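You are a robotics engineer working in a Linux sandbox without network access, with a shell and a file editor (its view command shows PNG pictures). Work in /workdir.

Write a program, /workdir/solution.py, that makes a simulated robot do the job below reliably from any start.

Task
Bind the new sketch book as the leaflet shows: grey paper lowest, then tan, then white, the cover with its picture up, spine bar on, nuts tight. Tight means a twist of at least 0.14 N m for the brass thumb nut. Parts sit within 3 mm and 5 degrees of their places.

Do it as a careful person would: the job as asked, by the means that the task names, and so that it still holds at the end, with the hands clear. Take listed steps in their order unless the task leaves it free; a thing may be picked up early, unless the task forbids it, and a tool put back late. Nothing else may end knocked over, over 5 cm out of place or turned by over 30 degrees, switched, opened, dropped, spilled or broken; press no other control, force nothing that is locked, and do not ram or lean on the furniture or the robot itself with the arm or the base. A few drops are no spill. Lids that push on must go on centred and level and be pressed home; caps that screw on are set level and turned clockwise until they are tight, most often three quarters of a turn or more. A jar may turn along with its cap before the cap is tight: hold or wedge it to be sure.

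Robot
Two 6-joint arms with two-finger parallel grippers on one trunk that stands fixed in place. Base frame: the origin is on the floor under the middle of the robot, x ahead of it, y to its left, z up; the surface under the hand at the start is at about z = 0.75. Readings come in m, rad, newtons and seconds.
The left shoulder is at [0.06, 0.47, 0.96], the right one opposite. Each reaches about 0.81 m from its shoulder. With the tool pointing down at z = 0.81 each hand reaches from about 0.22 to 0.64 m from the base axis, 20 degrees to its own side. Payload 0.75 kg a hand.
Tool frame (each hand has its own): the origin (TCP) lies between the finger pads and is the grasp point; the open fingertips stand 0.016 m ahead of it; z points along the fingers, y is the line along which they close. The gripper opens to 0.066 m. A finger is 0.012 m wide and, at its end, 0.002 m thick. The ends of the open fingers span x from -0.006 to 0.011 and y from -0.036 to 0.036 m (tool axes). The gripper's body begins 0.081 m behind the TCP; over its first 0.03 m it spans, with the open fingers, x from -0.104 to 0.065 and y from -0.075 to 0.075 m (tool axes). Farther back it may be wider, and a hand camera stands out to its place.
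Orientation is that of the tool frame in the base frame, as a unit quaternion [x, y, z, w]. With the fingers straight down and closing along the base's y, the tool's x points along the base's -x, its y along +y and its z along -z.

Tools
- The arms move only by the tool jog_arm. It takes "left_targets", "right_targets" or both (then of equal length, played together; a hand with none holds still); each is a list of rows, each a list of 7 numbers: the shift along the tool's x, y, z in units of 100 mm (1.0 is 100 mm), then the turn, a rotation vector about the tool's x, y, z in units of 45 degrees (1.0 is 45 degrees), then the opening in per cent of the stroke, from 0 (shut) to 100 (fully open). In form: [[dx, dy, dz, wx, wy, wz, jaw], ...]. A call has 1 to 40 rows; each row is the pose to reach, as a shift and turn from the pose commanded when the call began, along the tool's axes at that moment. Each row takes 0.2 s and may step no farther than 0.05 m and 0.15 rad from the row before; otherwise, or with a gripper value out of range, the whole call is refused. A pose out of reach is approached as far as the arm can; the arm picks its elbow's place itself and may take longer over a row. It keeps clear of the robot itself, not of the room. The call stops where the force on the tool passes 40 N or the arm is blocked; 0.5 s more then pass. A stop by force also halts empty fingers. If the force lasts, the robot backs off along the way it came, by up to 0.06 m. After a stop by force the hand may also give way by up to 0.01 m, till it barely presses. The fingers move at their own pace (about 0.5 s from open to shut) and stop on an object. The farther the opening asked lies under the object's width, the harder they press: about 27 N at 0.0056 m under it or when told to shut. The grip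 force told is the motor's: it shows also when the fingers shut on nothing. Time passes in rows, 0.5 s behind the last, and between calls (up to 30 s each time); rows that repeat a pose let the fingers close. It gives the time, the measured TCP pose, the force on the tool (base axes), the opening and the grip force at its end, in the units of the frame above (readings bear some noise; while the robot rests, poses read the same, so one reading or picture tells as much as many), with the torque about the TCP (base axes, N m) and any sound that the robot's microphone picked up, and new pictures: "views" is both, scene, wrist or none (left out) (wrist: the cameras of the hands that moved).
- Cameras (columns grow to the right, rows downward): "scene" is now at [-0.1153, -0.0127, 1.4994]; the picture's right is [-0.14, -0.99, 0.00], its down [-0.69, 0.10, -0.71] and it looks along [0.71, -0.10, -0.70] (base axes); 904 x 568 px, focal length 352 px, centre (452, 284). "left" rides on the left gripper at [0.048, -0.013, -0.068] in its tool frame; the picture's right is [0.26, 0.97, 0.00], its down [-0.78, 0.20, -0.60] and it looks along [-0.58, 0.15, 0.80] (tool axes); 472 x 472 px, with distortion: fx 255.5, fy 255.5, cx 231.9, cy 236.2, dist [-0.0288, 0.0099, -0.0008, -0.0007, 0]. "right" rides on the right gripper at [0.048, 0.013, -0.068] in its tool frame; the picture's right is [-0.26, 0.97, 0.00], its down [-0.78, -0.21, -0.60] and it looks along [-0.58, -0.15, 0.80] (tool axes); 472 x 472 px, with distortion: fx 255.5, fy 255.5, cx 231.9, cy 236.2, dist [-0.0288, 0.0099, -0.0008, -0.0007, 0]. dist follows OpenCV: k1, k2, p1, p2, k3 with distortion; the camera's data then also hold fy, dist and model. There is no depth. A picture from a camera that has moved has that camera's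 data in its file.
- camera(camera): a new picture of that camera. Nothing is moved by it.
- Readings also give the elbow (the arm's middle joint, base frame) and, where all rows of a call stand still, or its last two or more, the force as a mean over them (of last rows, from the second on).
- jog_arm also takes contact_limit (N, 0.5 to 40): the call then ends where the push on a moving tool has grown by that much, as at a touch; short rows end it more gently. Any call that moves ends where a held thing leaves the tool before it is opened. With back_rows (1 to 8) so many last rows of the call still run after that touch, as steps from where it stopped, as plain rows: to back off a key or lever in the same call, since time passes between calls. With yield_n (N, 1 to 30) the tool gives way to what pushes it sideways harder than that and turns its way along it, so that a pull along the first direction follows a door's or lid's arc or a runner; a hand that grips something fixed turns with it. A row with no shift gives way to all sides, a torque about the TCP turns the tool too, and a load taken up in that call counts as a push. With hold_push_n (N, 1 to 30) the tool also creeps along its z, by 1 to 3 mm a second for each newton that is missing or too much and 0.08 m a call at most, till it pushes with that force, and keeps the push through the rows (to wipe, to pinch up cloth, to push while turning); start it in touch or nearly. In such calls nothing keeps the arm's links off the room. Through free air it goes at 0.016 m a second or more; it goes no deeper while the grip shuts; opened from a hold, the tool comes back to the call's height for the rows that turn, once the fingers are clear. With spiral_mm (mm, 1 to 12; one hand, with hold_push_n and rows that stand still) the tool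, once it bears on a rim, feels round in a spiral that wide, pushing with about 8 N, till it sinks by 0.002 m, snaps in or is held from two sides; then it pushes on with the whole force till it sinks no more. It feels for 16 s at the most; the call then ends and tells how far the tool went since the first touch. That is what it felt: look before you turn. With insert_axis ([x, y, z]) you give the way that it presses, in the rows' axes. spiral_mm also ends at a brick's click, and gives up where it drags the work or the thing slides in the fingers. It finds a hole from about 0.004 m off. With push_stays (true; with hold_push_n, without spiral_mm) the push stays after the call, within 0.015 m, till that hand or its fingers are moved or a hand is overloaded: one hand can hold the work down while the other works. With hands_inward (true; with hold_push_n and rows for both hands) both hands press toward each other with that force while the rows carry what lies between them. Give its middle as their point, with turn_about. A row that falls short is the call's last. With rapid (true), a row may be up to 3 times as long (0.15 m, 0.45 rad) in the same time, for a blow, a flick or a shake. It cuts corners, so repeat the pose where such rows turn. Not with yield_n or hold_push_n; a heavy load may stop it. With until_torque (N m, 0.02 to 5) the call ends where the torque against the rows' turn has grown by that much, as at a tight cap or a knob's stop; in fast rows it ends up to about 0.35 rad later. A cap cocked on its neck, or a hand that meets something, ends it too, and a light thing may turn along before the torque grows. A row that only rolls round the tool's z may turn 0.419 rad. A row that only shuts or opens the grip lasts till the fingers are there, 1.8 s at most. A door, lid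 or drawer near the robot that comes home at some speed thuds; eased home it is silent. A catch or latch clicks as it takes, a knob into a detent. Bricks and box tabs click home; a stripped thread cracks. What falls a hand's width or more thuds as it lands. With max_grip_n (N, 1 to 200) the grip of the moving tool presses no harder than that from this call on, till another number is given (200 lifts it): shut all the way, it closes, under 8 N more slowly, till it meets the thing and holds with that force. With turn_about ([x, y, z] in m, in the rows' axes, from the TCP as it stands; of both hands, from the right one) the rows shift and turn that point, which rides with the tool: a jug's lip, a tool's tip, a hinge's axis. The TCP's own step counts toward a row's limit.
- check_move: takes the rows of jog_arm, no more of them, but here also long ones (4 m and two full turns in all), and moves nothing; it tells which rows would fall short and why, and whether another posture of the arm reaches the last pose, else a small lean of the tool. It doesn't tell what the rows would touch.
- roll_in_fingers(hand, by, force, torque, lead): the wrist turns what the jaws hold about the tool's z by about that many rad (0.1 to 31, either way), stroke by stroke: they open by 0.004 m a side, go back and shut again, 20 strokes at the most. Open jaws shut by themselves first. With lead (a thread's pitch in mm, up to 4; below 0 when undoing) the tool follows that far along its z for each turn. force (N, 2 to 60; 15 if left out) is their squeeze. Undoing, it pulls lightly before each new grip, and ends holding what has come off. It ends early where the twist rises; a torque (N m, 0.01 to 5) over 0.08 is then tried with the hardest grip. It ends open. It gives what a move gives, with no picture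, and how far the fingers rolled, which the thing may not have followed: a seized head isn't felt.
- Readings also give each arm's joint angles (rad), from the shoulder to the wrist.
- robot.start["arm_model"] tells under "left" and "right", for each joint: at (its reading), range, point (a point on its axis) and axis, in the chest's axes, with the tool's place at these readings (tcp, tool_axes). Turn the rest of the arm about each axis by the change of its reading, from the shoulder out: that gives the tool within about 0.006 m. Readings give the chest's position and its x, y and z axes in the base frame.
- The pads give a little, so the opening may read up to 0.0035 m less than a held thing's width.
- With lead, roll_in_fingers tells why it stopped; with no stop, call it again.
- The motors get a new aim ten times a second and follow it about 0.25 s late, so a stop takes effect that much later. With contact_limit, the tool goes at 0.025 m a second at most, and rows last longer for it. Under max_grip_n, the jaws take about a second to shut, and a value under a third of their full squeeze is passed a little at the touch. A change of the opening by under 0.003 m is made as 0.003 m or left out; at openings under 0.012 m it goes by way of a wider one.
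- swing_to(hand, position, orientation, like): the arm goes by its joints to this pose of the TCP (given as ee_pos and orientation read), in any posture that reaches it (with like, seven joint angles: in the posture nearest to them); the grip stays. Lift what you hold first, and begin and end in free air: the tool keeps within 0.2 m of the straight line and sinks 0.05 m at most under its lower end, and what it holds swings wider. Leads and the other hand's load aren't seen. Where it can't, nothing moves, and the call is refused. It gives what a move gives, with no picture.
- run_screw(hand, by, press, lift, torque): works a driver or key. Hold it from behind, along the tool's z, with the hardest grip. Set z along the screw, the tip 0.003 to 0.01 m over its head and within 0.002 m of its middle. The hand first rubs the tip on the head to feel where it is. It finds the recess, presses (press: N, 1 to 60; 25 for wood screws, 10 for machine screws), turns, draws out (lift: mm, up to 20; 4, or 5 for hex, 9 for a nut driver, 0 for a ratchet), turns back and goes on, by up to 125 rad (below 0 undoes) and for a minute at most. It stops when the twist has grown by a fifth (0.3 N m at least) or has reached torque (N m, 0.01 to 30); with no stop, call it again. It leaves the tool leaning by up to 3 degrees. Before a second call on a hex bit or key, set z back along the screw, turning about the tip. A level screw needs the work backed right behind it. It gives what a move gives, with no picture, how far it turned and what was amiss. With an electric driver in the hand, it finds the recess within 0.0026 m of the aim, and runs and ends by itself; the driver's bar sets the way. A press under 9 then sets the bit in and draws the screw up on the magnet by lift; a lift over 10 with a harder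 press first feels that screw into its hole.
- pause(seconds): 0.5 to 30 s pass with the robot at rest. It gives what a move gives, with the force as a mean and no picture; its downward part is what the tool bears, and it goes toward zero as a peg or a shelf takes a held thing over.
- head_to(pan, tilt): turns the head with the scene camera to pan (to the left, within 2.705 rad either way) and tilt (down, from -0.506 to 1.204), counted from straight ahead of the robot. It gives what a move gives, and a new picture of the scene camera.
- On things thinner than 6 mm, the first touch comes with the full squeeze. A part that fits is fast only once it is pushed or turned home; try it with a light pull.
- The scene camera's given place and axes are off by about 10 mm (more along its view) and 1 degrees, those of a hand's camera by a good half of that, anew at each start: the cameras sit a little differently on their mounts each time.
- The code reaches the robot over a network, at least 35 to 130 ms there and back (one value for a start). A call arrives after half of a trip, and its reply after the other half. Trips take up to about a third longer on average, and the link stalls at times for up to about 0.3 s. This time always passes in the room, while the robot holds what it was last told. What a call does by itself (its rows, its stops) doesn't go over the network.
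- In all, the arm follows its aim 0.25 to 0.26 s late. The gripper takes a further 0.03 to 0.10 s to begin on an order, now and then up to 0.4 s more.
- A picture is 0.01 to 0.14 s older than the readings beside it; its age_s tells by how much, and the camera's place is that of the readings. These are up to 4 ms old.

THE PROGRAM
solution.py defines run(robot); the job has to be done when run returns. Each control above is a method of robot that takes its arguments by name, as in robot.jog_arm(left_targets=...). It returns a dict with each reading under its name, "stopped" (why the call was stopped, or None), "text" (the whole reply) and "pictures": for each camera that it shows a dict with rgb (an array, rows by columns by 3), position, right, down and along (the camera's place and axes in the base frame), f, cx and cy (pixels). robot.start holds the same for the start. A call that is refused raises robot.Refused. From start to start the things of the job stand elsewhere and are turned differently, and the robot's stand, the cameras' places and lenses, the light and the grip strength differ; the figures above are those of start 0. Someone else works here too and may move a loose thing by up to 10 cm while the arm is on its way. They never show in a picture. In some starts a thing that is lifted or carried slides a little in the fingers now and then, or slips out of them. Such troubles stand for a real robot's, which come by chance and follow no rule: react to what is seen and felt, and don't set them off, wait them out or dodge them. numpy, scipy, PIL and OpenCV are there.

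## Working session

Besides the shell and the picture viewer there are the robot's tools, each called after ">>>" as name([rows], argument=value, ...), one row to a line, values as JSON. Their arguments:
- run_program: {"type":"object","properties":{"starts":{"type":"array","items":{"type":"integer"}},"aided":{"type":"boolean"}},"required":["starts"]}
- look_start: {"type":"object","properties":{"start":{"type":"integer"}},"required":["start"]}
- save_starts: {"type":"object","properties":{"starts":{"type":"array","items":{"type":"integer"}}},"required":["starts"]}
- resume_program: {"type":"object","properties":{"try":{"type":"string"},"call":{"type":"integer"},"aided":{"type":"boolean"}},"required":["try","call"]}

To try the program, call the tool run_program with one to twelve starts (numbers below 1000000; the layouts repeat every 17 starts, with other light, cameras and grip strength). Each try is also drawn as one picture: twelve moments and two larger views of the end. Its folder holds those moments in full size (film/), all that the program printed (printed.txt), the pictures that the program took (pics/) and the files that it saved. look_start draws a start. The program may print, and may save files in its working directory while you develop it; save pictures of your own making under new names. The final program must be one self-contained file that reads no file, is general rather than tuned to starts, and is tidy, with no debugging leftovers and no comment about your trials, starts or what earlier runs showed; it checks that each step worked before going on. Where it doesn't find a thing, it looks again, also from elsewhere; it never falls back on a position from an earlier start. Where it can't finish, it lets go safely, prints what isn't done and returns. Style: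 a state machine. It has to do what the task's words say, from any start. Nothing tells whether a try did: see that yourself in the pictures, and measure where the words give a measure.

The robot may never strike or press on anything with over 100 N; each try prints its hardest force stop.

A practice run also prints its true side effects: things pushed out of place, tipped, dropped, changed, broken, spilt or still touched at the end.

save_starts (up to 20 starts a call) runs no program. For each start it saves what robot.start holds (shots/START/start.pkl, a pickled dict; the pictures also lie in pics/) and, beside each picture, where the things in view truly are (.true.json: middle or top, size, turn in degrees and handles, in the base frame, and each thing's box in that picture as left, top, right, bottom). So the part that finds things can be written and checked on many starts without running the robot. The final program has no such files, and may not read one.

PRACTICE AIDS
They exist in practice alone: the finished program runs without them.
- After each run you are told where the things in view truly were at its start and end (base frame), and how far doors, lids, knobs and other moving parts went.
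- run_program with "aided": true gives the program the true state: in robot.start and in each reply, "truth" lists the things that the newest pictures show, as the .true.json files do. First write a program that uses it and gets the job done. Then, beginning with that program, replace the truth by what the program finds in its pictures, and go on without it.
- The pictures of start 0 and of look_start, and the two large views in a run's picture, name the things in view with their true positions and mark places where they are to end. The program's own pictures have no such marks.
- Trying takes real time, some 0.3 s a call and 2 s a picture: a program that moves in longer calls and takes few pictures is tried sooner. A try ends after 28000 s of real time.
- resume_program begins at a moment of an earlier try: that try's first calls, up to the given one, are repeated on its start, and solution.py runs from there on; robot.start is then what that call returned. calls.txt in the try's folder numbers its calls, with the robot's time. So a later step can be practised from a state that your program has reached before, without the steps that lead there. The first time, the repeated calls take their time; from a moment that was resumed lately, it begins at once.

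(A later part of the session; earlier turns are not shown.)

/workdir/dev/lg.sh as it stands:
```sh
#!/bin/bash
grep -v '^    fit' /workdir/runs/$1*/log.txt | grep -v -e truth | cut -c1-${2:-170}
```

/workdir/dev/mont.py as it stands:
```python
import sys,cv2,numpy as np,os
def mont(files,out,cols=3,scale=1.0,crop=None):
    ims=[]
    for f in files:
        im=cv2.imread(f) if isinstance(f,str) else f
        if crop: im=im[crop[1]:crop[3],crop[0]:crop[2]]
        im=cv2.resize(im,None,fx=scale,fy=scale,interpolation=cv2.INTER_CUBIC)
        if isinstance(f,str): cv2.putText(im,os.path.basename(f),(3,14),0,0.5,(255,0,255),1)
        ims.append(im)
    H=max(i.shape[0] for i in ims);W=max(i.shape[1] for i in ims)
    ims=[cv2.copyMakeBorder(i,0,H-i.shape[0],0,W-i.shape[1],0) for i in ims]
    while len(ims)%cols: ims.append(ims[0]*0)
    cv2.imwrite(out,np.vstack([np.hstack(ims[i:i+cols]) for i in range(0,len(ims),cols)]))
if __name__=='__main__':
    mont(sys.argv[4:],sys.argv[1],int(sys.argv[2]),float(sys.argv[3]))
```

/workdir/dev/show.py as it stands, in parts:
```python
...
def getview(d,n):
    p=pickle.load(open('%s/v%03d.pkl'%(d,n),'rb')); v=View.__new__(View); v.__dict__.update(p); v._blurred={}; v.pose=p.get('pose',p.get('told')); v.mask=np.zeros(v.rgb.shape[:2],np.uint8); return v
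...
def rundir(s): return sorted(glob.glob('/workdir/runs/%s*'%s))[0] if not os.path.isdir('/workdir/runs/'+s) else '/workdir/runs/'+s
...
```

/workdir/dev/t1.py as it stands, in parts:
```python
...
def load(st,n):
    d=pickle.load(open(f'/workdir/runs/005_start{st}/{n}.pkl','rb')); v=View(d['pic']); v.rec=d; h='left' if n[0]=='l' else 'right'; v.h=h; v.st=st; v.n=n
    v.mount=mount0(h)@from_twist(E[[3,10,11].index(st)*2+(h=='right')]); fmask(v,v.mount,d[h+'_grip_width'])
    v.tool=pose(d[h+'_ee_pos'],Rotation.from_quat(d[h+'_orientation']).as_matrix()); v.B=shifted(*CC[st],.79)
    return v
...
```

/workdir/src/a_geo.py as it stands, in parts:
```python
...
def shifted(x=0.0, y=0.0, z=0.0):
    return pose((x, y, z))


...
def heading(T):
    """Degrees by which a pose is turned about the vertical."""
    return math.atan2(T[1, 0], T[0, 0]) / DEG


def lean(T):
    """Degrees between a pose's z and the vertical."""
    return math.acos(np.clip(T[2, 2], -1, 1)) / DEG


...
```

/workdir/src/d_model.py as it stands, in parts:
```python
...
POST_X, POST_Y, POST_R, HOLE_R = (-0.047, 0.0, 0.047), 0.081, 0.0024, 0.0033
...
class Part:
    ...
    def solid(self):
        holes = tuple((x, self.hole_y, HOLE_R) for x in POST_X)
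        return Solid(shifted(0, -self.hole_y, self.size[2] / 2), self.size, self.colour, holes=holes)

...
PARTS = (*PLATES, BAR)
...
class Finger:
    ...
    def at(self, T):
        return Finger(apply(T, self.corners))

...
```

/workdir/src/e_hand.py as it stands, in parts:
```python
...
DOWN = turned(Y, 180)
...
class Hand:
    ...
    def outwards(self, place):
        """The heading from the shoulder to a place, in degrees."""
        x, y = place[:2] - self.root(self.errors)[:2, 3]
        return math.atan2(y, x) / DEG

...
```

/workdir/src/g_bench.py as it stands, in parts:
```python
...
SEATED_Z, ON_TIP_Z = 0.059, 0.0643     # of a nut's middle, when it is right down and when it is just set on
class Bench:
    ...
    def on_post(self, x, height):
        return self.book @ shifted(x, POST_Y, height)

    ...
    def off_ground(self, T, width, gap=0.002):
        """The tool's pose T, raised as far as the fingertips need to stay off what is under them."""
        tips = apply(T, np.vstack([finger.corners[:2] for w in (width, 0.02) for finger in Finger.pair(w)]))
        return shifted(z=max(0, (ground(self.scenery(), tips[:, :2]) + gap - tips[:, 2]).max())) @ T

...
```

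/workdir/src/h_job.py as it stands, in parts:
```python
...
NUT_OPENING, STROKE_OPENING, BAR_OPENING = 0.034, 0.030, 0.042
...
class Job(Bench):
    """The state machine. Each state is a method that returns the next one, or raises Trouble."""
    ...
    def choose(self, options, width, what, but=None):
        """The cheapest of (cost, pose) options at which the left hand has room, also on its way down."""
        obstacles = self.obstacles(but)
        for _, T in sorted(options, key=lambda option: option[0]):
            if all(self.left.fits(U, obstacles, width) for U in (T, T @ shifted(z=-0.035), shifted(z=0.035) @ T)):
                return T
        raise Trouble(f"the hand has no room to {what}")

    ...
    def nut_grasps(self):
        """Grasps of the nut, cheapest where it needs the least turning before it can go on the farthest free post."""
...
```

```bash
cd /workdir; dev/lg.sh 028_start9 | grep -e '== find_nuts' -e '== study' -e spots -e rest -e TROUBLE -e 'on posts' | sed -n 1,70p; echo; dev/lg.sh 028_start13 | grep -e '== find_nuts' -e '== study' -e spots -e rest -e TROUBLE -e 'on posts' | sed -n 1,60p
```

```text
[16 23s] == study_rack
[150 198s] == find_nuts
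[154 205s] spots [[-0.089, 0.102, 0.007], [0.095, 0.303, 0.007], [0.1, 0.075, 0.007]]
[154 205s] == study_nut
[161 220s] rest {0: np.float64(0.91), 40: np.float64(0.69), 85: np.float64(0.49), 180: np.float64(0.51)} [-90.2 102.8   6.3] [0. 0. 1.] tri [-90.6 102.9   8.9]
[339 506s] on posts {-0.047: None, 0.0: None, 0.047: np.float64(0.05945358820493392)} known {0.047: 0.059}
[339 506s] == find_nuts
[344 515s] spots [[0.095, 0.303, 0.007], [0.044, 0.084, 0.069]]
[344 515s] == study_nut
[351 528s] rest {0: np.float64(0.84), 40: np.float64(0.66), 85: np.float64(0.49), 180: np.float64(0.44)} [ 94.3 303.4   6.2] [0. 0. 1.] tri [ 94.6 302.7   8.2]
[470 717s] on posts {-0.047: None, 0.0: np.float64(0.059218698712460535), 0.047: np.float64(0.058940133936988034)} known {0.047: 0.059, 0.0: 0.059}
[470 717s] == find_nuts
[475 725s] spots [[-0.002, 0.085, 0.07], [0.044, 0.085, 0.068]]
[475 725s] == study_nut
[479 735s] rest {0: np.float64(0.23), 40: np.float64(0.31), 85: np.float64(0.31), 180: np.float64(0.38)} [-2.4 83.1 69.3] [ 0. -0. -1.] tri [ 1.9 80.9 62.7]
[479 735s] TROUBLE it isn't plain how a nut lies
[484 746s] on posts {-0.047: None, 0.0: np.float64(0.05931401814186733), 0.047: np.float64(0.059170890358704764)} known {0.0: 0.059, 0.047: 0.059}
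[484 746s] == find_nuts
[489 754s] spots [[-0.001, 0.085, 0.07], [0.045, 0.085, 0.069]]
[489 754s] == study_nut
[493 765s] rest {0: np.float64(0.24), 40: np.float64(0.36), 85: np.float64(0.33), 180: np.float64(0.3)} [41.9 86.4 73.8] [ 0.64 -0.    0.77] tri [46.8 81.2 63.4]
[493 765s] TROUBLE it isn't plain how a nut lies
[498 777s] on posts {-0.047: None, 0.0: np.float64(0.05949257033689606), 0.047: np.float64(0.059322352688645344)} known {0.0: 0.059, 0.047: 0.059}
[498 777s] == find_nuts
[503 785s] spots [[-0.001, 0.083, 0.07], [0.046, 0.084, 0.07]]
[503 785s] == study_nut
[507 795s] rest {0: np.float64(0.07), 40: np.float64(0.35), 85: np.float64(0.26), 180: np.float64(0.22)} [-1.2 84.5 73.7] [ 0.23 -0.6   0.77] tri [ 2.  80.5 65.1]
[507 795s] TROUBLE it isn't plain how a nut lies
[512 806s] on posts {-0.047: None, 0.0: np.float64(0.059322958675967985), 0.047: np.float64(0.05917048191095571)} known {0.0: 0.059, 0.047: 0.059}
[512 806s] == find_nuts
[517 814s] spots [[-0.001, 0.082, 0.07], [0.046, 0.084, 0.069]]
[517 814s] == study_nut
[521 825s] rest {0: np.float64(0.09), 40: np.float64(0.35), 85: np.float64(0.32), 180: np.float64(0.34)} [42.3 86.2 73.8] [ 0.64 -0.05  0.77] tri [46.4 80.6 64. ]
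[521 825s] TROUBLE it isn't plain how a nut lies
[526 837s] on posts {-0.047: None, 0.0: np.float64(0.05932196971240164), 0.047: np.float64(0.05906597175500253)} known {0.0: 0.059, 0.047: 0.059}
[526 837s] == find_nuts
[531 845s] spots [[-0.001, 0.083, 0.07], [0.045, 0.084, 0.069]]
[531 845s] == study_nut
[535 855s] rest {0: np.float64(0.11), 40: np.float64(0.32), 85: np.float64(0.29), 180: np.float64(0.21)} [-2.  81.5 73.8] [-0.63  0.1   0.77] tri [ 1.6 80.7 65.2]
[535 855s] TROUBLE it isn't plain how a nut lies
[540 866s] on posts {-0.047: None, 0.0: np.float64(0.05946061948737176), 0.047: np.float64(0.05923157030713773)} known {0.0: 0.059, 0.047: 0.059}
[540 866s] == find_nuts
[545 875s] spots [[-0.001, 0.083, 0.07], [0.046, 0.083, 0.069]]
[545 875s] == study_nut
[549 886s] rest {0: np.float64(0.11), 40: np.float64(0.36), 85: np.float64(0.32), 180: np.float64(0.3)} [42.3 86.2 73.8] [ 0.64 -0.02  0.77] tri [46.9 80.8 63.7]
[549 886s] TROUBLE it isn't plain how a nut lies
[554 898s] on posts {-0.047: None, 0.0: np.float64(0.05940946234449393), 0.047: np.float64(0.05917385887755598)} known {0.0: 0.059, 0.047: 0.059}
[554 898s] == find_nuts
[559 907s] spots [[-0.001, 0.083, 0.07], [0.046, 0.084, 0.069]]
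[559 907s] == study_nut
[563 916s] rest {0: np.float64(0.08), 40: np.float64(0.3), 85: np.float64(0.35), 180: np.float64(0.2)} [-2.  82.9 74.5] [-1.   -0.04  0.09] tri [ 2.2 80.6 64.9]
[563 916s] TROUBLE it isn't plain how a nut lies
[568 927s] on posts {-0.047: None, 0.0: np.float64(0.05929749533693485), 0.047: np.float64(0.059101143367069384)} known {0.0: 0.059, 0.047: 0.059}
[568 927s] == find_nuts
[573 936s] spots [[-0.001, 0.083, 0.07], [0.045, 0.084, 0.07], [0.099, 0.074, 0.007]]
[573 936s] == study_nut
[577 947s] rest {0: np.float64(0.13), 40: np.float64(0.32), 85: np.float64(0.33), 180: np.float64(0.32)} [41.6 84.4 74.6] [-0.85  0.52  0.09] tri [46.8 81.3 64.5]
[577 947s] TROUBLE it isn't plain how a nut lies
[582 958s] on posts {-0.047: None, 0.0: np.float64(0.05935913204336345), 0.047: np.float64(0.0590823375018915)} known {0.0: 0.059, 0.047: 0.059}
[582 958s] == find_nuts
[587 967s] spots [[-0.001, 0.083, 0.07], [0.046, 0.084, 0.069]]
[587 967s] == study_nut
[591 977s] rest {0: np.float64(0.1), 40: np.float64(0.31), 85: np.float64(0.36), 180: np.float64(0.42)} [-2.  82.1 69.4] [ 0. -0. -1.] tri [ 1.7 80.5 65.1]
[591 977s] TROUBLE it isn't plain how a nut lies
[596 988s] on posts {-0.047: None, 0.0: np.float64(0.059407766707335566), 0.047: np.float64(0.059343641097480054)} known {0.0: 0.059, 0.047: 0.059}
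[596 988s] == find_nuts
[601 996s] spots [[-0.001, 0.083, 0.07], [0.046, 0.084, 0.07]]
[601 996s] == study_nut
[605 1007s] rest {0: np.float64(0.11), 40: np.float64(0.36), 85: np.float64(0.32), 180: np.float64(0.34)} [41.8 84.2 74. ] [ 0.61 -0.2   0.77] tri [46.6 80.9 64.6]
[605 1007s] TROUBLE it isn't plain how a nut lies

[16 22s] == study_rack
[154 198s] == find_nuts
[158 205s] spots [[0.022, 0.22, 0.007], [0.08, 0.135, 0.007], [0.116, 0.052, 0.007]]
[158 205s] == study_nut
[165 217s] rest {0: np.float64(0.9), 40: np.float64(0.69), 85: np.float64(0.54), 180: np.float64(0.5)} [ 21.  220.1   6.2] [-0.  0.  1.] tri [ 20.9 220.    8.7]
[272 378s] on posts {-0.047: None, 0.0: None, 0.047: np.float64(0.05919698322550353)} known {0.047: 0.059}
[272 378s] == find_nuts
[277 387s] spots [[0.08, 0.135, 0.007], [0.047, 0.084, 0.068], [0.114, 0.052, 0.007]]
[277 387s] == study_nut
[284 401s] rest {0: np.float64(0.92), 40: np.float64(0.65), 85: np.float64(0.53), 180: np.float64(0.54)} [ 79.7 135.2   6. ] [0. 0. 1.] tri [ 79.9 135.1   8.4]
[407 600s] on posts {-0.047: None, 0.0: np.float64(0.05912822267883125), 0.047: np.float64(0.059234932641362856)} known {0.047: 0.059, 0.0: 0.059}
[407 600s] == find_nuts
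[412 609s] spots [[-0.001, 0.085, 0.07], [0.044, 0.085, 0.069], [0.115, 0.052, 0.007]]
[412 609s] == study_nut
[416 618s] rest {0: np.float64(0.24), 40: np.float64(0.4), 85: np.float64(0.4), 180: np.float64(0.43)} [-2.9 82.7 69.4] [ 0.  0. -1.] tri [ 1.5 82.  63.5]
[416 618s] TROUBLE it isn't plain how a nut lies
[421 630s] on posts {-0.047: None, 0.0: np.float64(0.059180001583209185), 0.047: np.float64(0.05924103374180445)} known {0.0: 0.059, 0.047: 0.059}
[421 630s] == find_nuts
[426 638s] spots [[-0.002, 0.085, 0.07], [0.044, 0.085, 0.069], [0.114, 0.052, 0.007]]
[426 638s] == study_nut
[430 648s] rest {0: np.float64(0.34), 40: np.float64(0.44), 85: np.float64(0.42), 180: np.float64(0.48)} [44.  82.4 69.6] [ 0.  0. -1.] tri [47.2 81.4 63.6]
[439 661s] TROUBLE the nut isn't between the fingers
[444 671s] on posts {-0.047: None, 0.0: np.float64(0.05901534351359505), 0.047: np.float64(0.059070394657031816)} known {0.0: 0.059, 0.047: 0.059}
[444 671s] == find_nuts
[449 680s] spots [[-0.001, 0.085, 0.07], [0.044, 0.084, 0.069], [0.113, 0.052, 0.007]]
[449 680s] == study_nut
[456 696s] rest {0: np.float64(0.63), 40: np.float64(0.48), 85: np.float64(0.44), 180: np.float64(0.32)} [122.1  56.5   6.3] [-0.  0.  1.] tri [117.2  54.1   9.8]
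[456 696s] TROUBLE the hand has no room to take a nut
[461 710s] on posts {-0.047: None, 0.0: np.float64(0.05898148481560839), 0.047: np.float64(0.05907408028971374)} known {0.0: 0.059, 0.047: 0.059}
[461 710s] == find_nuts
[466 719s] spots [[-0.001, 0.084, 0.07], [0.044, 0.084, 0.07], [0.116, 0.052, 0.007]]
[466 719s] == study_nut
[470 728s] rest {0: np.float64(0.29), 40: np.float64(0.47), 85: np.float64(0.39), 180: np.float64(0.41)} [-3.3 83.4 73.8] [-0.05  0.64  0.77] tri [ 1.2 81.7 62.9]
[472 736s] == find_nuts
[476 743s] spots [[-0.001, 0.085, 0.07], [0.045, 0.084, 0.069], [0.114, 0.052, 0.007]]
[476 743s] == study_nut
[480 753s] rest {0: np.float64(0.24), 40: np.float64(0.4), 85: np.float64(0.44), 180: np.float64(0.41)} [-3.6 83.4 74.7] [-1.    0.01  0.09] tri [ 1.1 82.3 63.5]
[480 753s] TROUBLE it isn't plain how a nut lies
[485 764s] on posts {-0.047: None, 0.0: np.float64(0.059055554274197106), 0.047: np.float64(0.059101176375488285)} known {0.0: 0.059, 0.047: 0.059}
[485 764s] == find_nuts
[490 773s] spots [[-0.001, 0.084, 0.07], [0.045, 0.084, 0.069], [0.114, 0.052, 0.007]]
[490 773s] == study_nut
[494 782s] rest {0: np.float64(0.18), 40: np.float64(0.35), 85: np.float64(0.39), 180: np.float64(0.45)} [44.2 81.4 69.6] [ 0.  0. -1.] tri [47.5 80.2 64.7]
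[494 782s] TROUBLE it isn't plain how a nut lies
[499 794s] on posts {-0.047: None, 0.0: np.float64(0.0590519309538), 0.047: np.float64(0.05913289834038428)} known {0.0: 0.059, 0.047: 0.059}
[499 794s] == find_nuts
[504 803s] spots [[-0.001, 0.084, 0.07], [0.045, 0.084, 0.069], [0.115, 0.052, 0.007]]
[504 803s] == study_nut
[511 817s] == find_nuts
[516 824s] spots [[-0.001, 0.084, 0.07], [0.045, 0.084, 0.069], [0.113, 0.052, 0.007]]
[516 824s] == study_nut
[523 840s] rest {0: np.float64(0.67), 40: np.float64(0.43), 85: np.float64(0.44), 180: np.float64(0.28)} [122.8  56.3   6.2] [-0.  0.  1.] tri [117.7  53.9  10.2]
[523 840s] TROUBLE the hand has no room to take a nut
[528 854s] on posts {-0.047: None, 0.0: np.float64(0.059040254630539885), 0.047: np.float64(0.05914177255701758)} known {0.0: 0.059, 0.047: 0.059}
[528 854s] == find_nuts
[533 863s] spots [[-0.001, 0.083, 0.07], [0.045, 0.083, 0.069], [0.114, 0.052, 0.007]]
[533 863s] == study_nut
[537 872s] rest {0: np.float64(0.24), 40: np.float64(0.4), 85: np.float64(0.36), 180: np.float64(0.42)} [-2.7 81.5 69.6] [ 0.  0. -1.] tri [ 1.1 80.8 64.3]
[537 872s] TROUBLE it isn't plain how a nut lies
[542 884s] on posts {-0.047: None, 0.0: np.float64(0.05910828348027353), 0.047: np.float64(0.05921855378092589)} known {0.0: 0.059, 0.047: 0.059}
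```

```bash
cd /workdir; grep -n -e '^\[26[3-9] ' -A3 runs/028_start6/log.txt | cut -c1-220 | head -50; echo; grep -n -e '^\[45[0-6] ' -A2 runs/028_start13/log.txt | grep -v 'fit' | cut -c1-260 | head -30; cat dev/lib.py; cat dev/draw.py
```

```text
465:[263 353s]      truth back[0.424, -0.095, 0.804] y-90.0 t0 spin[0.424, -0.014, 0.811] y-90.0 t0 bras[0.299, 0.025, 0.769] y-146.0 t0 bras[0.373, 0.123, 0.769] y121.0 t0 bras[0.472, -0.014, 0.825] y44.0 t0
466-    fit 227 v73 l 12 solids share 0.72 n 189 cost 0.3 moved [-0.5 -0.6 -0.1 | 0.1 0.0 -0.0]
467-    fit 228 v73 l 5 solids share 0.72 n 168 cost 0.8 moved [0.6 -0.6 0.0 | 0.0 -0.0 0.4]
468:[263 353s] book [-0.2 -0.3 0.0 | -0.0 0.0 0.2] 0.72
469-    fit 229 v73 l 2 solids share 0.25 n 17 cost 28.6 moved [0.2 0.6 -10.5 | -0.0 0.0 -0.0]
470:[263 353s]   post [0.2 0.6 -10.5 | 0.0 -0.0 -0.0] 0.25 0.044
471-    fit 230 v73 l 2 solids share 0.25 n 39 cost 0.1 moved [0.1 -0.1 0.5 | -0.0 0.0 -0.0]
472:[263 353s]   post [0.1 -0.1 0.5 | 0.0 -0.0 -0.0] 0.25 -0.004
473-    fit 231 v73 l 2 solids share 0.90 n 135 cost 0.5 moved [0.2 -0.0 1.4 | -0.0 0.0 -0.0]
474:[263 353s]   post [0.2 -0.0 1.4 | 0.0 -0.0 -0.0] 0.9 0.176
475:[263 353s] on posts {-0.047: None, 0.0: None, 0.047: np.float64(0.06302538255059423)} known {0.047: np.float64(0.06321625033051004)}
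476:[263 353s] == find_nuts
477:[266 359s]      truth back[0.424, -0.095, 0.804] y-90.0 t0 spin[0.424, -0.014, 0.811] y-90.0 t0 bras[0.299, 0.025, 0.769] y-146.0 t0 bras[0.373, 0.123, 0.769] y121.0 t0 bras[0.472, -0.014, 0.825] y44.0 t0
478-    fit 232 v74 l 12 solids share 0.94 n 201 cost 0.4 moved [0.3 0.3 0.6 | 0.0 -0.0 -0.0]
479:[266 359s] spots [[-0.126, 0.12, 0.007], [-0.051, 0.218, 0.007]]
480:[266 359s] == study_nut
481:[269 366s]      truth back[0.424, -0.095, 0.804] y-90.0 t0 spin[0.424, -0.014, 0.811] y-90.0 t0 bras[0.299, 0.025, 0.769] y-146.0 t0 bras[0.373, 0.123, 0.769] y121.0 t0 bras[0.472, -0.014, 0.825] y44.0 t0
482-    fit 233 v75 l 12 solids share 0.80 n 207 cost 1.8 moved [-0.8 0.3 -0.7 | -0.2 0.2 0.2]
483:[269 366s] == find_nuts
484-[272 371s]      truth back[0.424, -0.095, 0.804] y-90.0 t0 spin[0.424, -0.014, 0.811] y-90.0 t0 bras[0.299, 0.025, 0.769] y-146.0 t0 bras[0.373, 0.123, 0.769] y121.0 t0 bras[0.472, -0.014, 0.825] y44.0 t0
485-    fit 234 v76 l 12 solids share 0.95 n 217 cost 0.7 moved [0.0 0.0 1.5 | 0.0 0.1 0.0]
486-[272 371s] spots [[-0.126, 0.12, 0.007], [-0.051, 0.218, 0.007]]

918:[452 686s]      truth back[0.471, 0.056, 0.804] y-90.0 t0 spin[0.472, 0.137, 0.811] y-89.0 t0 bras[0.518, 0.137, 0.821] y127.0 t0 bras[0.588, 0.11, 0.769] y-77.0 t0 bras[0.471, 0.137, 0.821] y141.0 t0
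920:[456 696s]      truth back[0.471, 0.056, 0.804] y-90.0 t0 spin[0.472, 0.137, 0.811] y-89.0 t0 bras[0.518, 0.137, 0.821] y127.0 t0 bras[0.588, 0.11, 0.769] y-77.0 t0 bras[0.471, 0.137, 0.821] y141.0 t0
--
974:[456 696s] rest {0: np.float64(0.63), 40: np.float64(0.48), 85: np.float64(0.44), 180: np.float64(0.32)} [122.1  56.5   6.3] [-0.  0.  1.] tri [117.2  54.1   9.8]
975:[456 696s] == take_nut
976:[456 696s] TROUBLE the hand has no room to take a nut
977:[456 696s] == recover
978-[458 702s] == check_posts
979-[461 710s]      truth back[0.471, 0.056, 0.804] y-90.0 t0 spin[0.472, 0.137, 0.811] y-89.0 t0 bras[0.518, 0.137, 0.821] y127.0 t0 bras[0.588, 0.11, 0.769] y-77.0 t0 bras[0.471, 0.137, 0.821] y141.0 t0
import sys,pickle,json,time,glob,os
sys.path.insert(0,'/workdir/dev')
from mont import mont
for f_ in sorted(glob.glob('/workdir/src/[a-y]_*.py')): exec(compile(open(f_).read(),f_,'exec'))
exec(open('/workdir/dev/draw.py').read())
np.set_printoptions(precision=4,suppress=True,linewidth=170)
def drawv(v,sets,s=1.5,g=0.8,label=''):
    im=cv2.resize((255*(v.rgb[:,:,::-1]/255.)**g).astype(np.uint8),None,fx=s,fy=s,interpolation=cv2.INTER_CUBIC)
    for uv,col in sets:
        for p in uv:
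            if np.all(np.abs(p)<5000): cv2.circle(im,(int((p[0]+.5)*s*16-8),int((p[1]+.5)*s*16-8)),12,col,-1,cv2.LINE_AA,4)
    cv2.putText(im,label,(3,14),0,0.5,(255,0,255),1)
    return im
def overlay(v,T,model,others=(),spacing=5):
    e=Edges(v,T,model,others,spacing)
    if len(e.points)==0: return []
    f,st=e.measure(T,2); ok=(np.abs(e.misfit(T,f))<.9)&(st>5); uv=v.project(apply(T,e.points))
    return [(uv[ok],(0,255,0)),(uv[~ok],(0,0,255))]
def tw(T):
    t=to_twist(T); return '[%s mm %s deg]'%(' '.join('%.1f'%x for x in t[:3]*1000),' '.join('%.1f'%x for x in t[3:]/DEG))
```

```bash
cd /workdir; grep -n 'fit' runs/028_start13/log.txt | sed -n '/^91[0-9]/,/^92[3]/p' | cut -c1-120; python dev/show.py 028_start6 2 1.6 v74 v75; cp v/a.png v/b.png
```

```text
913:    fit 488 v116 l 13 solids share 0.94 n 288 cost 1.4 moved [-0.0 0.3 0.6 | -0.1 -0.2 0.2]
915:    fit 489 v117 l 13 solids share 0.77 n 346 cost 2.9 moved [0.3 0.4 -0.4 | 0.3 0.2 0.0]
919:    fit 490 v118 l 13 solids share 0.61 n 73 cost 1.4 moved [0.1 -1.6 0.0 | -0.1 -0.0 -0.2]
921:    fit 491 v119 l 13 solids share 0.58 n 65 cost 1.4 moved [-0.5 -0.7 -1.3 | -0.1 -0.2 -0.2]
922:    fit 492 v118 l 2 solids share 0.87 n 127 cost 1.6 moved [-0.9 2.2 -0.3 | -0.0 0.0 0.0]
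923:    fit 493 v119 l 2 solids share 0.35 n 37 cost 3.8 moved [2.1 2.4 0.8 | -0.0 0.0 -0.0]
```

View /workdir/v/b.png

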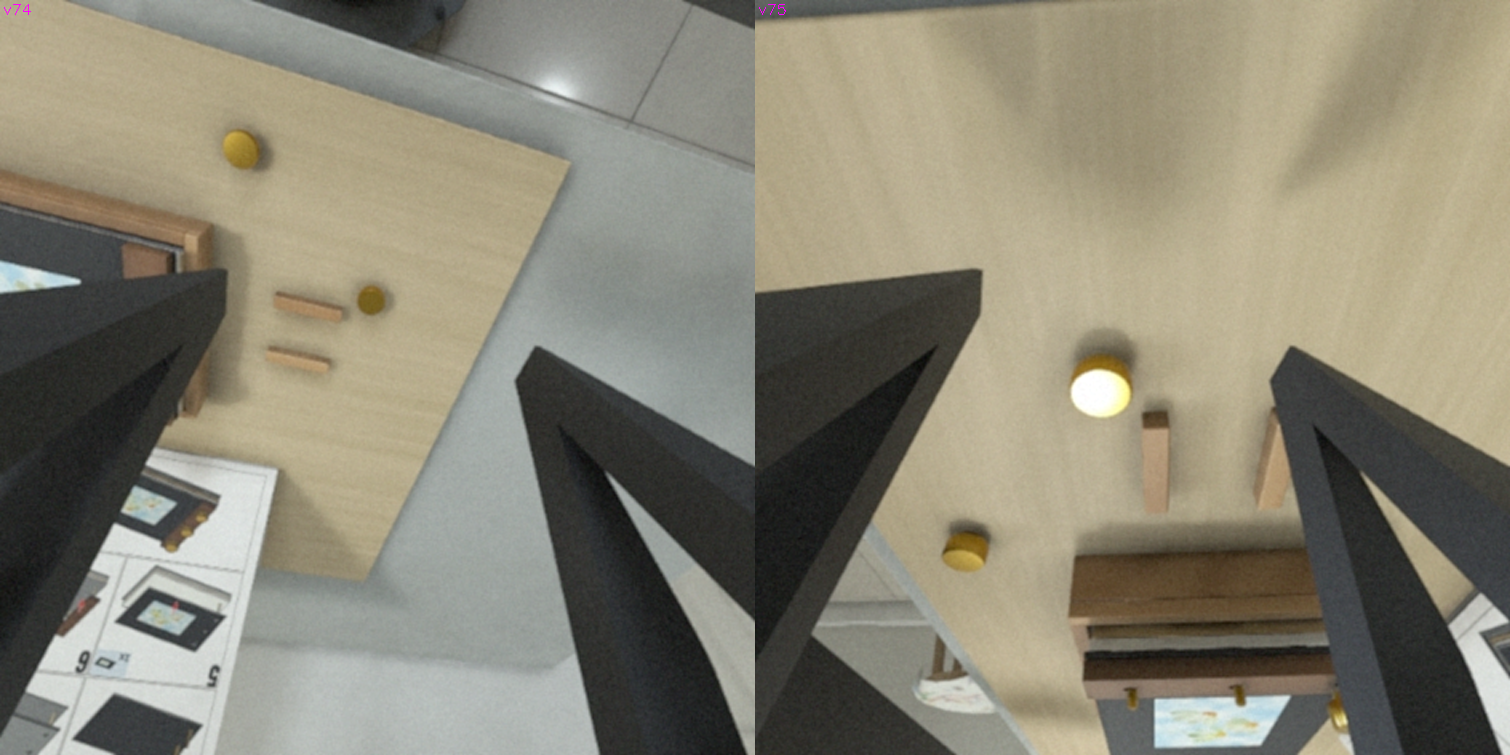

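```bash
cd /workdir; python dev/show.py 028_start13 2 1.6 490 491 492 493
```

```text
(no output)
```

View /workdir/v/a.png

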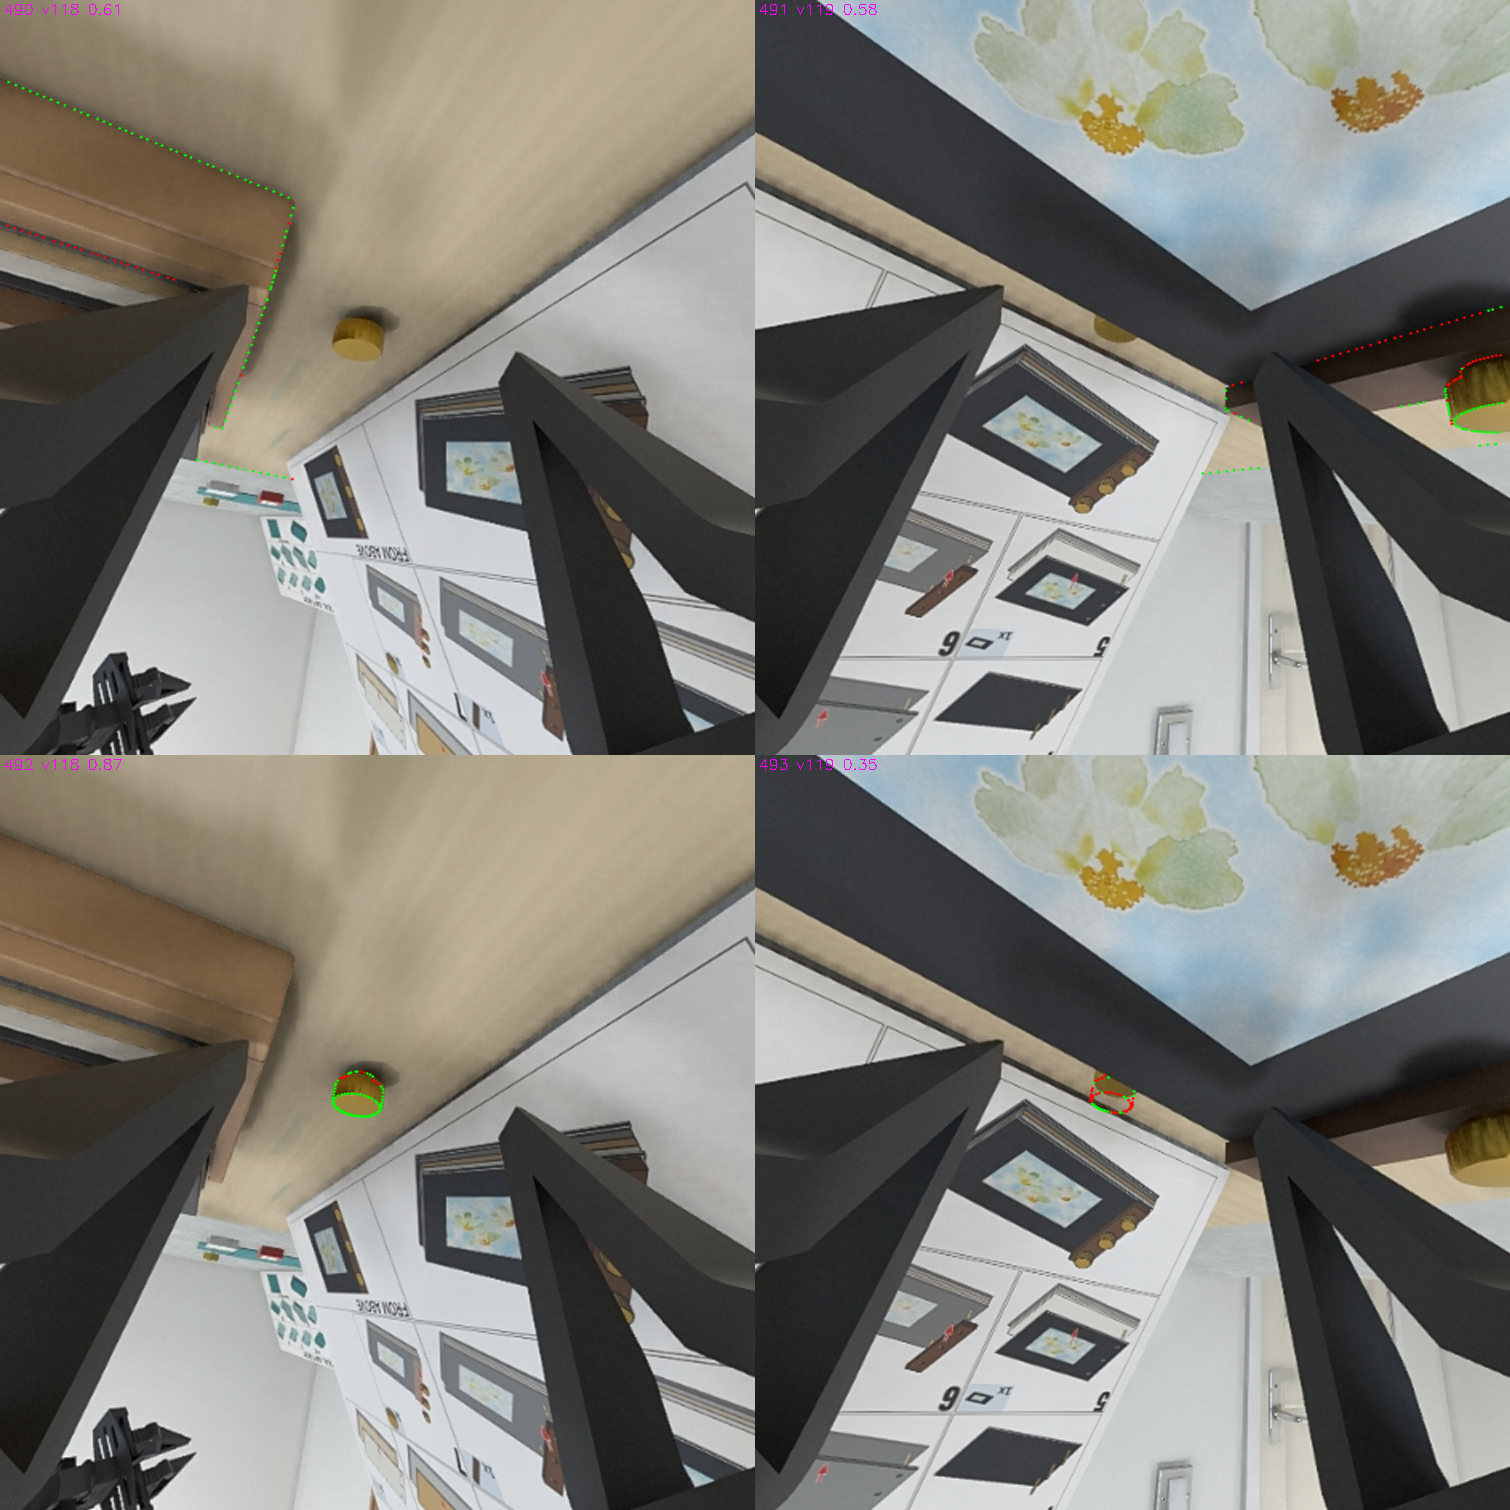

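```bash
cd /workdir; ls shots | head -50 | tr '\n' ' '; ls shots/0 shots/0/pics; cat shots/0/pics/*scene.true.json | head -c 2500; echo; cat dev/n13.py | head -40; ls runs/028_start13/film
```

```text
0 1 10 11 12 13 14 15 16 2 3 4 5 6 7 8 9 shots/0:
pics
start.pkl

shots/0/pics:
000_left.json
000_left.png
000_left.true.json
000_right.json
000_right.png
000_right.true.json
000_scene.json
000_scene.png
000_scene.true.json
{"time_s": 0.0, "things": [{"name": "back cover with posts", "centre": [0.475, -0.045, 0.804], "size": [0.19, 0.135, 0.036], "yaw": -90.0, "tilt": 0, "foot_top_z": [0.786, 0.822], "box": [403, 298, 481, 344]}, {"name": "grey paper block", "centre": [0.465, -0.295, 0.86], "size": [0.186, 0.131, 0.005], "yaw": 161.0, "tilt": 90, "foot_top_z": [0.767, 0.953], "box": [530, 249, 556, 337]}, {"name": "tan paper block", "centre": [0.465, -0.385, 0.86], "size": [0.186, 0.131, 0.005], "yaw": 139.0, "tilt": 90, "foot_top_z": [0.767, 0.953], "box": [565, 246, 595, 333]}, {"name": "white paper block", "centre": [0.465, -0.25, 0.86], "size": [0.186, 0.131, 0.005], "yaw": 147.0, "tilt": 90, "foot_top_z": [0.767, 0.953], "box": [510, 251, 536, 339]}, {"name": "front cover with daisies", "centre": [0.465, -0.338, 0.863], "size": [0.19, 0.135, 0.003], "yaw": 90.0, "tilt": 91, "foot_top_z": [0.767, 0.958], "box": [547, 246, 574, 336]}, {"name": "spine bar", "centre": [0.465, 0.13, 0.776], "size": [0.024, 0.135, 0.008], "yaw": -90.0, "tilt": 0, "foot_top_z": [0.772, 0.78], "box": [368, 313, 379, 357]}, {"name": "brass thumb nut", "centre": [0.543, 0.226, 0.769], "size": [0.021, 0.021, 0.012], "yaw": 48.0, "tilt": 0, "foot_top_z": [0.762, 0.775], "box": [334, 313, 343, 321]}, {"name": "brass thumb nut", "centre": [0.502, 0.076, 0.769], "size": [0.021, 0.021, 0.012], "yaw":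 -131.0, "tilt": 0, "foot_top_z": [0.762, 0.775], "box": [391, 318, 399, 326]}, {"name": "brass thumb nut", "centre": [0.317, 0.269, 0.769], "size": [0.021, 0.021, 0.012], "yaw": 124.0, "tilt": 0, "foot_top_z": [0.762, 0.775], "box": [305, 389, 315, 399]}, {"name": "binding drawing board", "centre": [0.565, -0.08, 0.773], "size": [0.7, 0.52, 0.046], "yaw": -90.0, "tilt": 0, "foot_top_z": [0.75, 0.795], "box": [310, 237, 606, 403]}, {"name": "leaflet", "centre": [0.722, -0.08, 0.895], "size": [0.42, 0.193, 0.265], "yaw": -90.0, "tilt": 0, "foot_top_z": [0.762, 1.028], "box": [361, 175, 515, 293]}]}
exec(open('/workdir/dev/show.py').read().split("if __name__")[0])
def say(*a): print('   ',*a,end='')
for d in sorted(glob.glob('/workdir/runs/01[0-6]*')):
    fits=pickle.load(open(d+'/fits.pkl','rb'))
    k=[i for i,f in enumerate(fits) if f['n']==6]
    if not k or len(fits[k[0]]['model'])<7 or 'pose' not in fits[k[0]]: continue
    v,m,o,f=getfit(d,fits,k[0]); v.pose=f['pose']@inv(f['place'])
    t=time.time(); r=read_rack(v,BOARD+SURROUNDINGS)
    print('\n',d[-12:],r and [k[0] for k in sorted(r,key=lambda k:-r[k][1,3])],'%.1fs'%(time.time()-t))
00_0s.png
01_36s.png
02_99s.png
03_161s.png
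04_253s.png
05_391s.png
06_599s.png
07_747s.png
08_923s.png
09_1146s.png
10_1494s.png
11_1821s.png
```

```bash
cd /workdir; cat > dev/n15.py <<'E'
exec(open('/workdir/dev/lib.py').read())
def say(*a): pass
class FakeRobot:
    class Refused(Exception): pass
    def __init__(s,k): s.start=pickle.load(open('/workdir/shots/%d/start.pkl'%k,'rb'))
def things(k):
    out={}
    for cam in('scene','left','right'):
        for t in json.load(open('/workdir/shots/%d/pics/000_%s.true.json'%(k,cam)))['things']: out[t['name'],tuple(t['centre'])]=t
    return list(out.values())
def job_for(k,nuts_on=2):
    j=Job(FakeRobot(k)); b=[t for t in things(k) if t['name'].startswith('back')][0]['centre']
    for h in(j.left,j.right): h.board=shifted(b[0],b[1],0.762)
    for p in PARTS: j.stack.append(p.solid.at(j.on_post(0,j.stack_z)))
    j.heights={x:SEATED_Z for x in POST_X[::-1][:nuts_on]}
    return j,b
if __name__=='__main__':
  for k in range(17):
    s=''
    for t in things(k):
        if t['name'].startswith('brass'):
            r=''
            for n in(0,2):
                j,b=job_for(k,n); p=np.array(t['centre'])-[b[0],b[1],0.762]; j.nut=shifted(p[0],p[1],p[2]-0.001)
                try:
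                    T=j.choose(((c,j.off_ground(T,NUT_OPENING)) for c,T in j.nut_grasps()),NUT_OPENING,'x',p); r+=' %d/%d'%(lean(T@DOWN),heading(T@DOWN)-j.left.outwards(p))
                except Trouble: r+=' NO'
            s+='  (%4d %4d t%d)%-14s'%(p[0]*1000,p[1]*1000,t['tilt'],r)
    print(k,b[:2],s,flush=True)
E
python dev/n15.py; python - <<'E'
import cv2
im=cv2.imread('/workdir/runs/028_start13/film/05_391s.png'); print(im.shape)
E
```

```text
0 [0.475, -0.045]   (  68  271 t0) 15/0 0/0       (  27  121 t0) 15/-30 8/-45   (-157  314 t0) 15/0 0/0     
1 [0.425, -0.045]   ( -37  274 t0) 6/0 0/0        (-142  269 t0) 6/0 0/0        (  88  141 t0) 5/-29 1/-29  
2 [0.525, 0.005]   (  35  347 t180) 17/0 0/0       ( 139  222 t0) 20/0 20/0      (-117  147 t0) 18/0 0/0     
3 [0.475, 0.055]   (-125  279 t0) 0/0 0/0        (-132  163 t0) 0/0 0/0        (-163  256 t0) 0/0 0/0      
4 [0.475, 0.005]   (-179  122 t40) 6/0 0/0        (  77  376 t0) 6/0 0/0        ( -15  347 t180) 6/0 0/0      
5 [0.475, 0.055]   ( -11  381 t0) 0/0 0/0        (-153  351 t0) 0/0 0/0        ( 160  257 t0) 3/15 3/15    
6 [0.425, -0.095]   (-126  120 t0) 15/0 1/0       ( -51  218 t0) 15/0 1/0       (  -3  388 t0) 15/0 2/0     
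7 [0.475, 0.055]   (-140  298 t0) 0/0 0/0        (-120  120 t0) 0/0 0/0        (-134  231 t0) 0/0 0/0      
8 [0.475, 0.005]   ( -59  309 t0) 6/0 0/0        (-140   77 t0) 6/0 0/0        ( 105  271 t0) 6/0 0/0      
9 [0.425, -0.045]   (  94  303 t0) 6/0 0/0        ( 104   76 t0) NO NO          ( -89  103 t0) 6/0 0/14     
10 [0.425, 0.005]   ( -93  310 t0) 0/0 0/0        (  65  359 t0) 0/0 0/0        ( 132  272 t0) 0/-14 0/-14  
11 [0.425, 0.055]   ( -72  304 t0) 0/0 0/0        (  72  137 t0) 0/-29 0/-45    (  31  303 t0) 0/0 0/0      
12 [0.475, 0.055]   (  53  297 t0) 0/0 0/0        (-166  122 t0) 0/0 0/0        (  37  223 t0) 0/0 0/0      
13 [0.475, 0.055]   (  21  220 t0) 0/-15 0/-15    ( 115   53 t0) NO NO          (  80  135 t0) 0/-45 0/-59  
14 [0.475, 0.055]   (-184  249 t85) 0/-15 0/-15    ( 100  103 t0) NO NO          ( 157  248 t0) 6/30 6/30    
15 [0.425, -0.095]   ( -25  288 t0) 15/0 1/0       ( 123  287 t0) 15/0 1/0       (-153  121 t0) 16/0 2/0     
16 [0.425, 0.005]   ( -38  258 t0) 0/0 0/0        ( 119  100 t0) 12/-45 12/-45  (-102  264 t0) 0/0 0/0      
(400, 640, 3)
```

View /workdir/runs/028_start13/film.png

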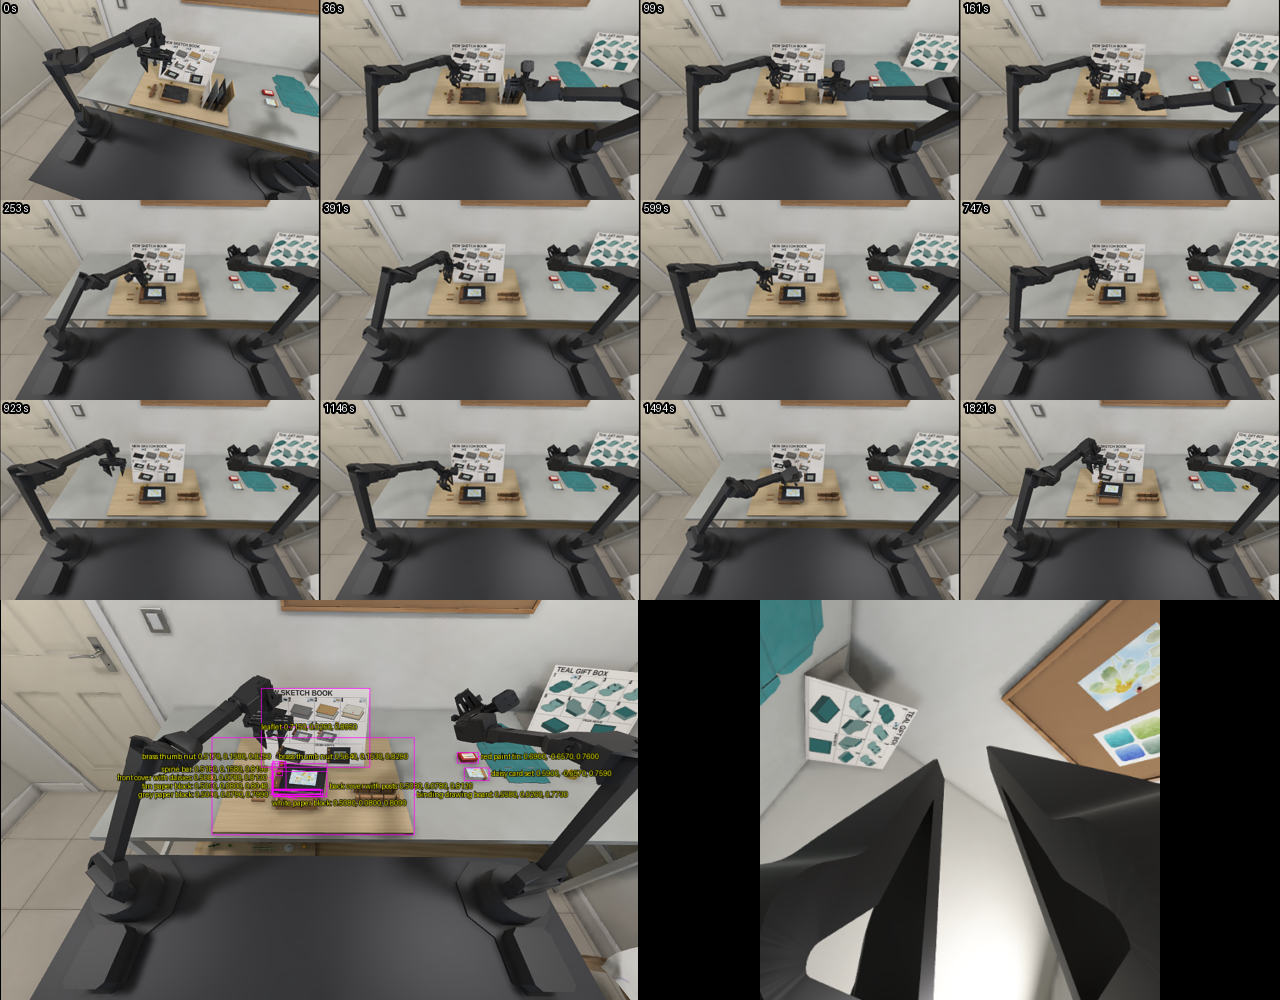

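```bash
cd /workdir; python - <<'E'
exec(open('/workdir/dev/show.py').read().split("if __name__")[0])
d=rundir('028_start13')
ims=[]
v=getview(d,1); ims.append(cv2.resize(v.rgb[:,:,::-1],None,fx=1.6,fy=1.6,interpolation=cv2.INTER_CUBIC))
cv2.imwrite('v/b.png',(255*(ims[0]/255.)**0.6).astype(np.uint8))
ims=[]
for r in('028_start13','028_start0','028_start4'):
    im=cv2.imread(sorted(glob.glob(rundir(r)+'/film/*'))[4]); ims.append(cv2.resize((255*(im[60:300,120:640]/255.)**0.55).astype(np.uint8),None,fx=2.5,fy=2.5,interpolation=cv2.INTER_CUBIC))
mont(ims[:2],'v/a.png',1)
E
```

```text
(no output)
```

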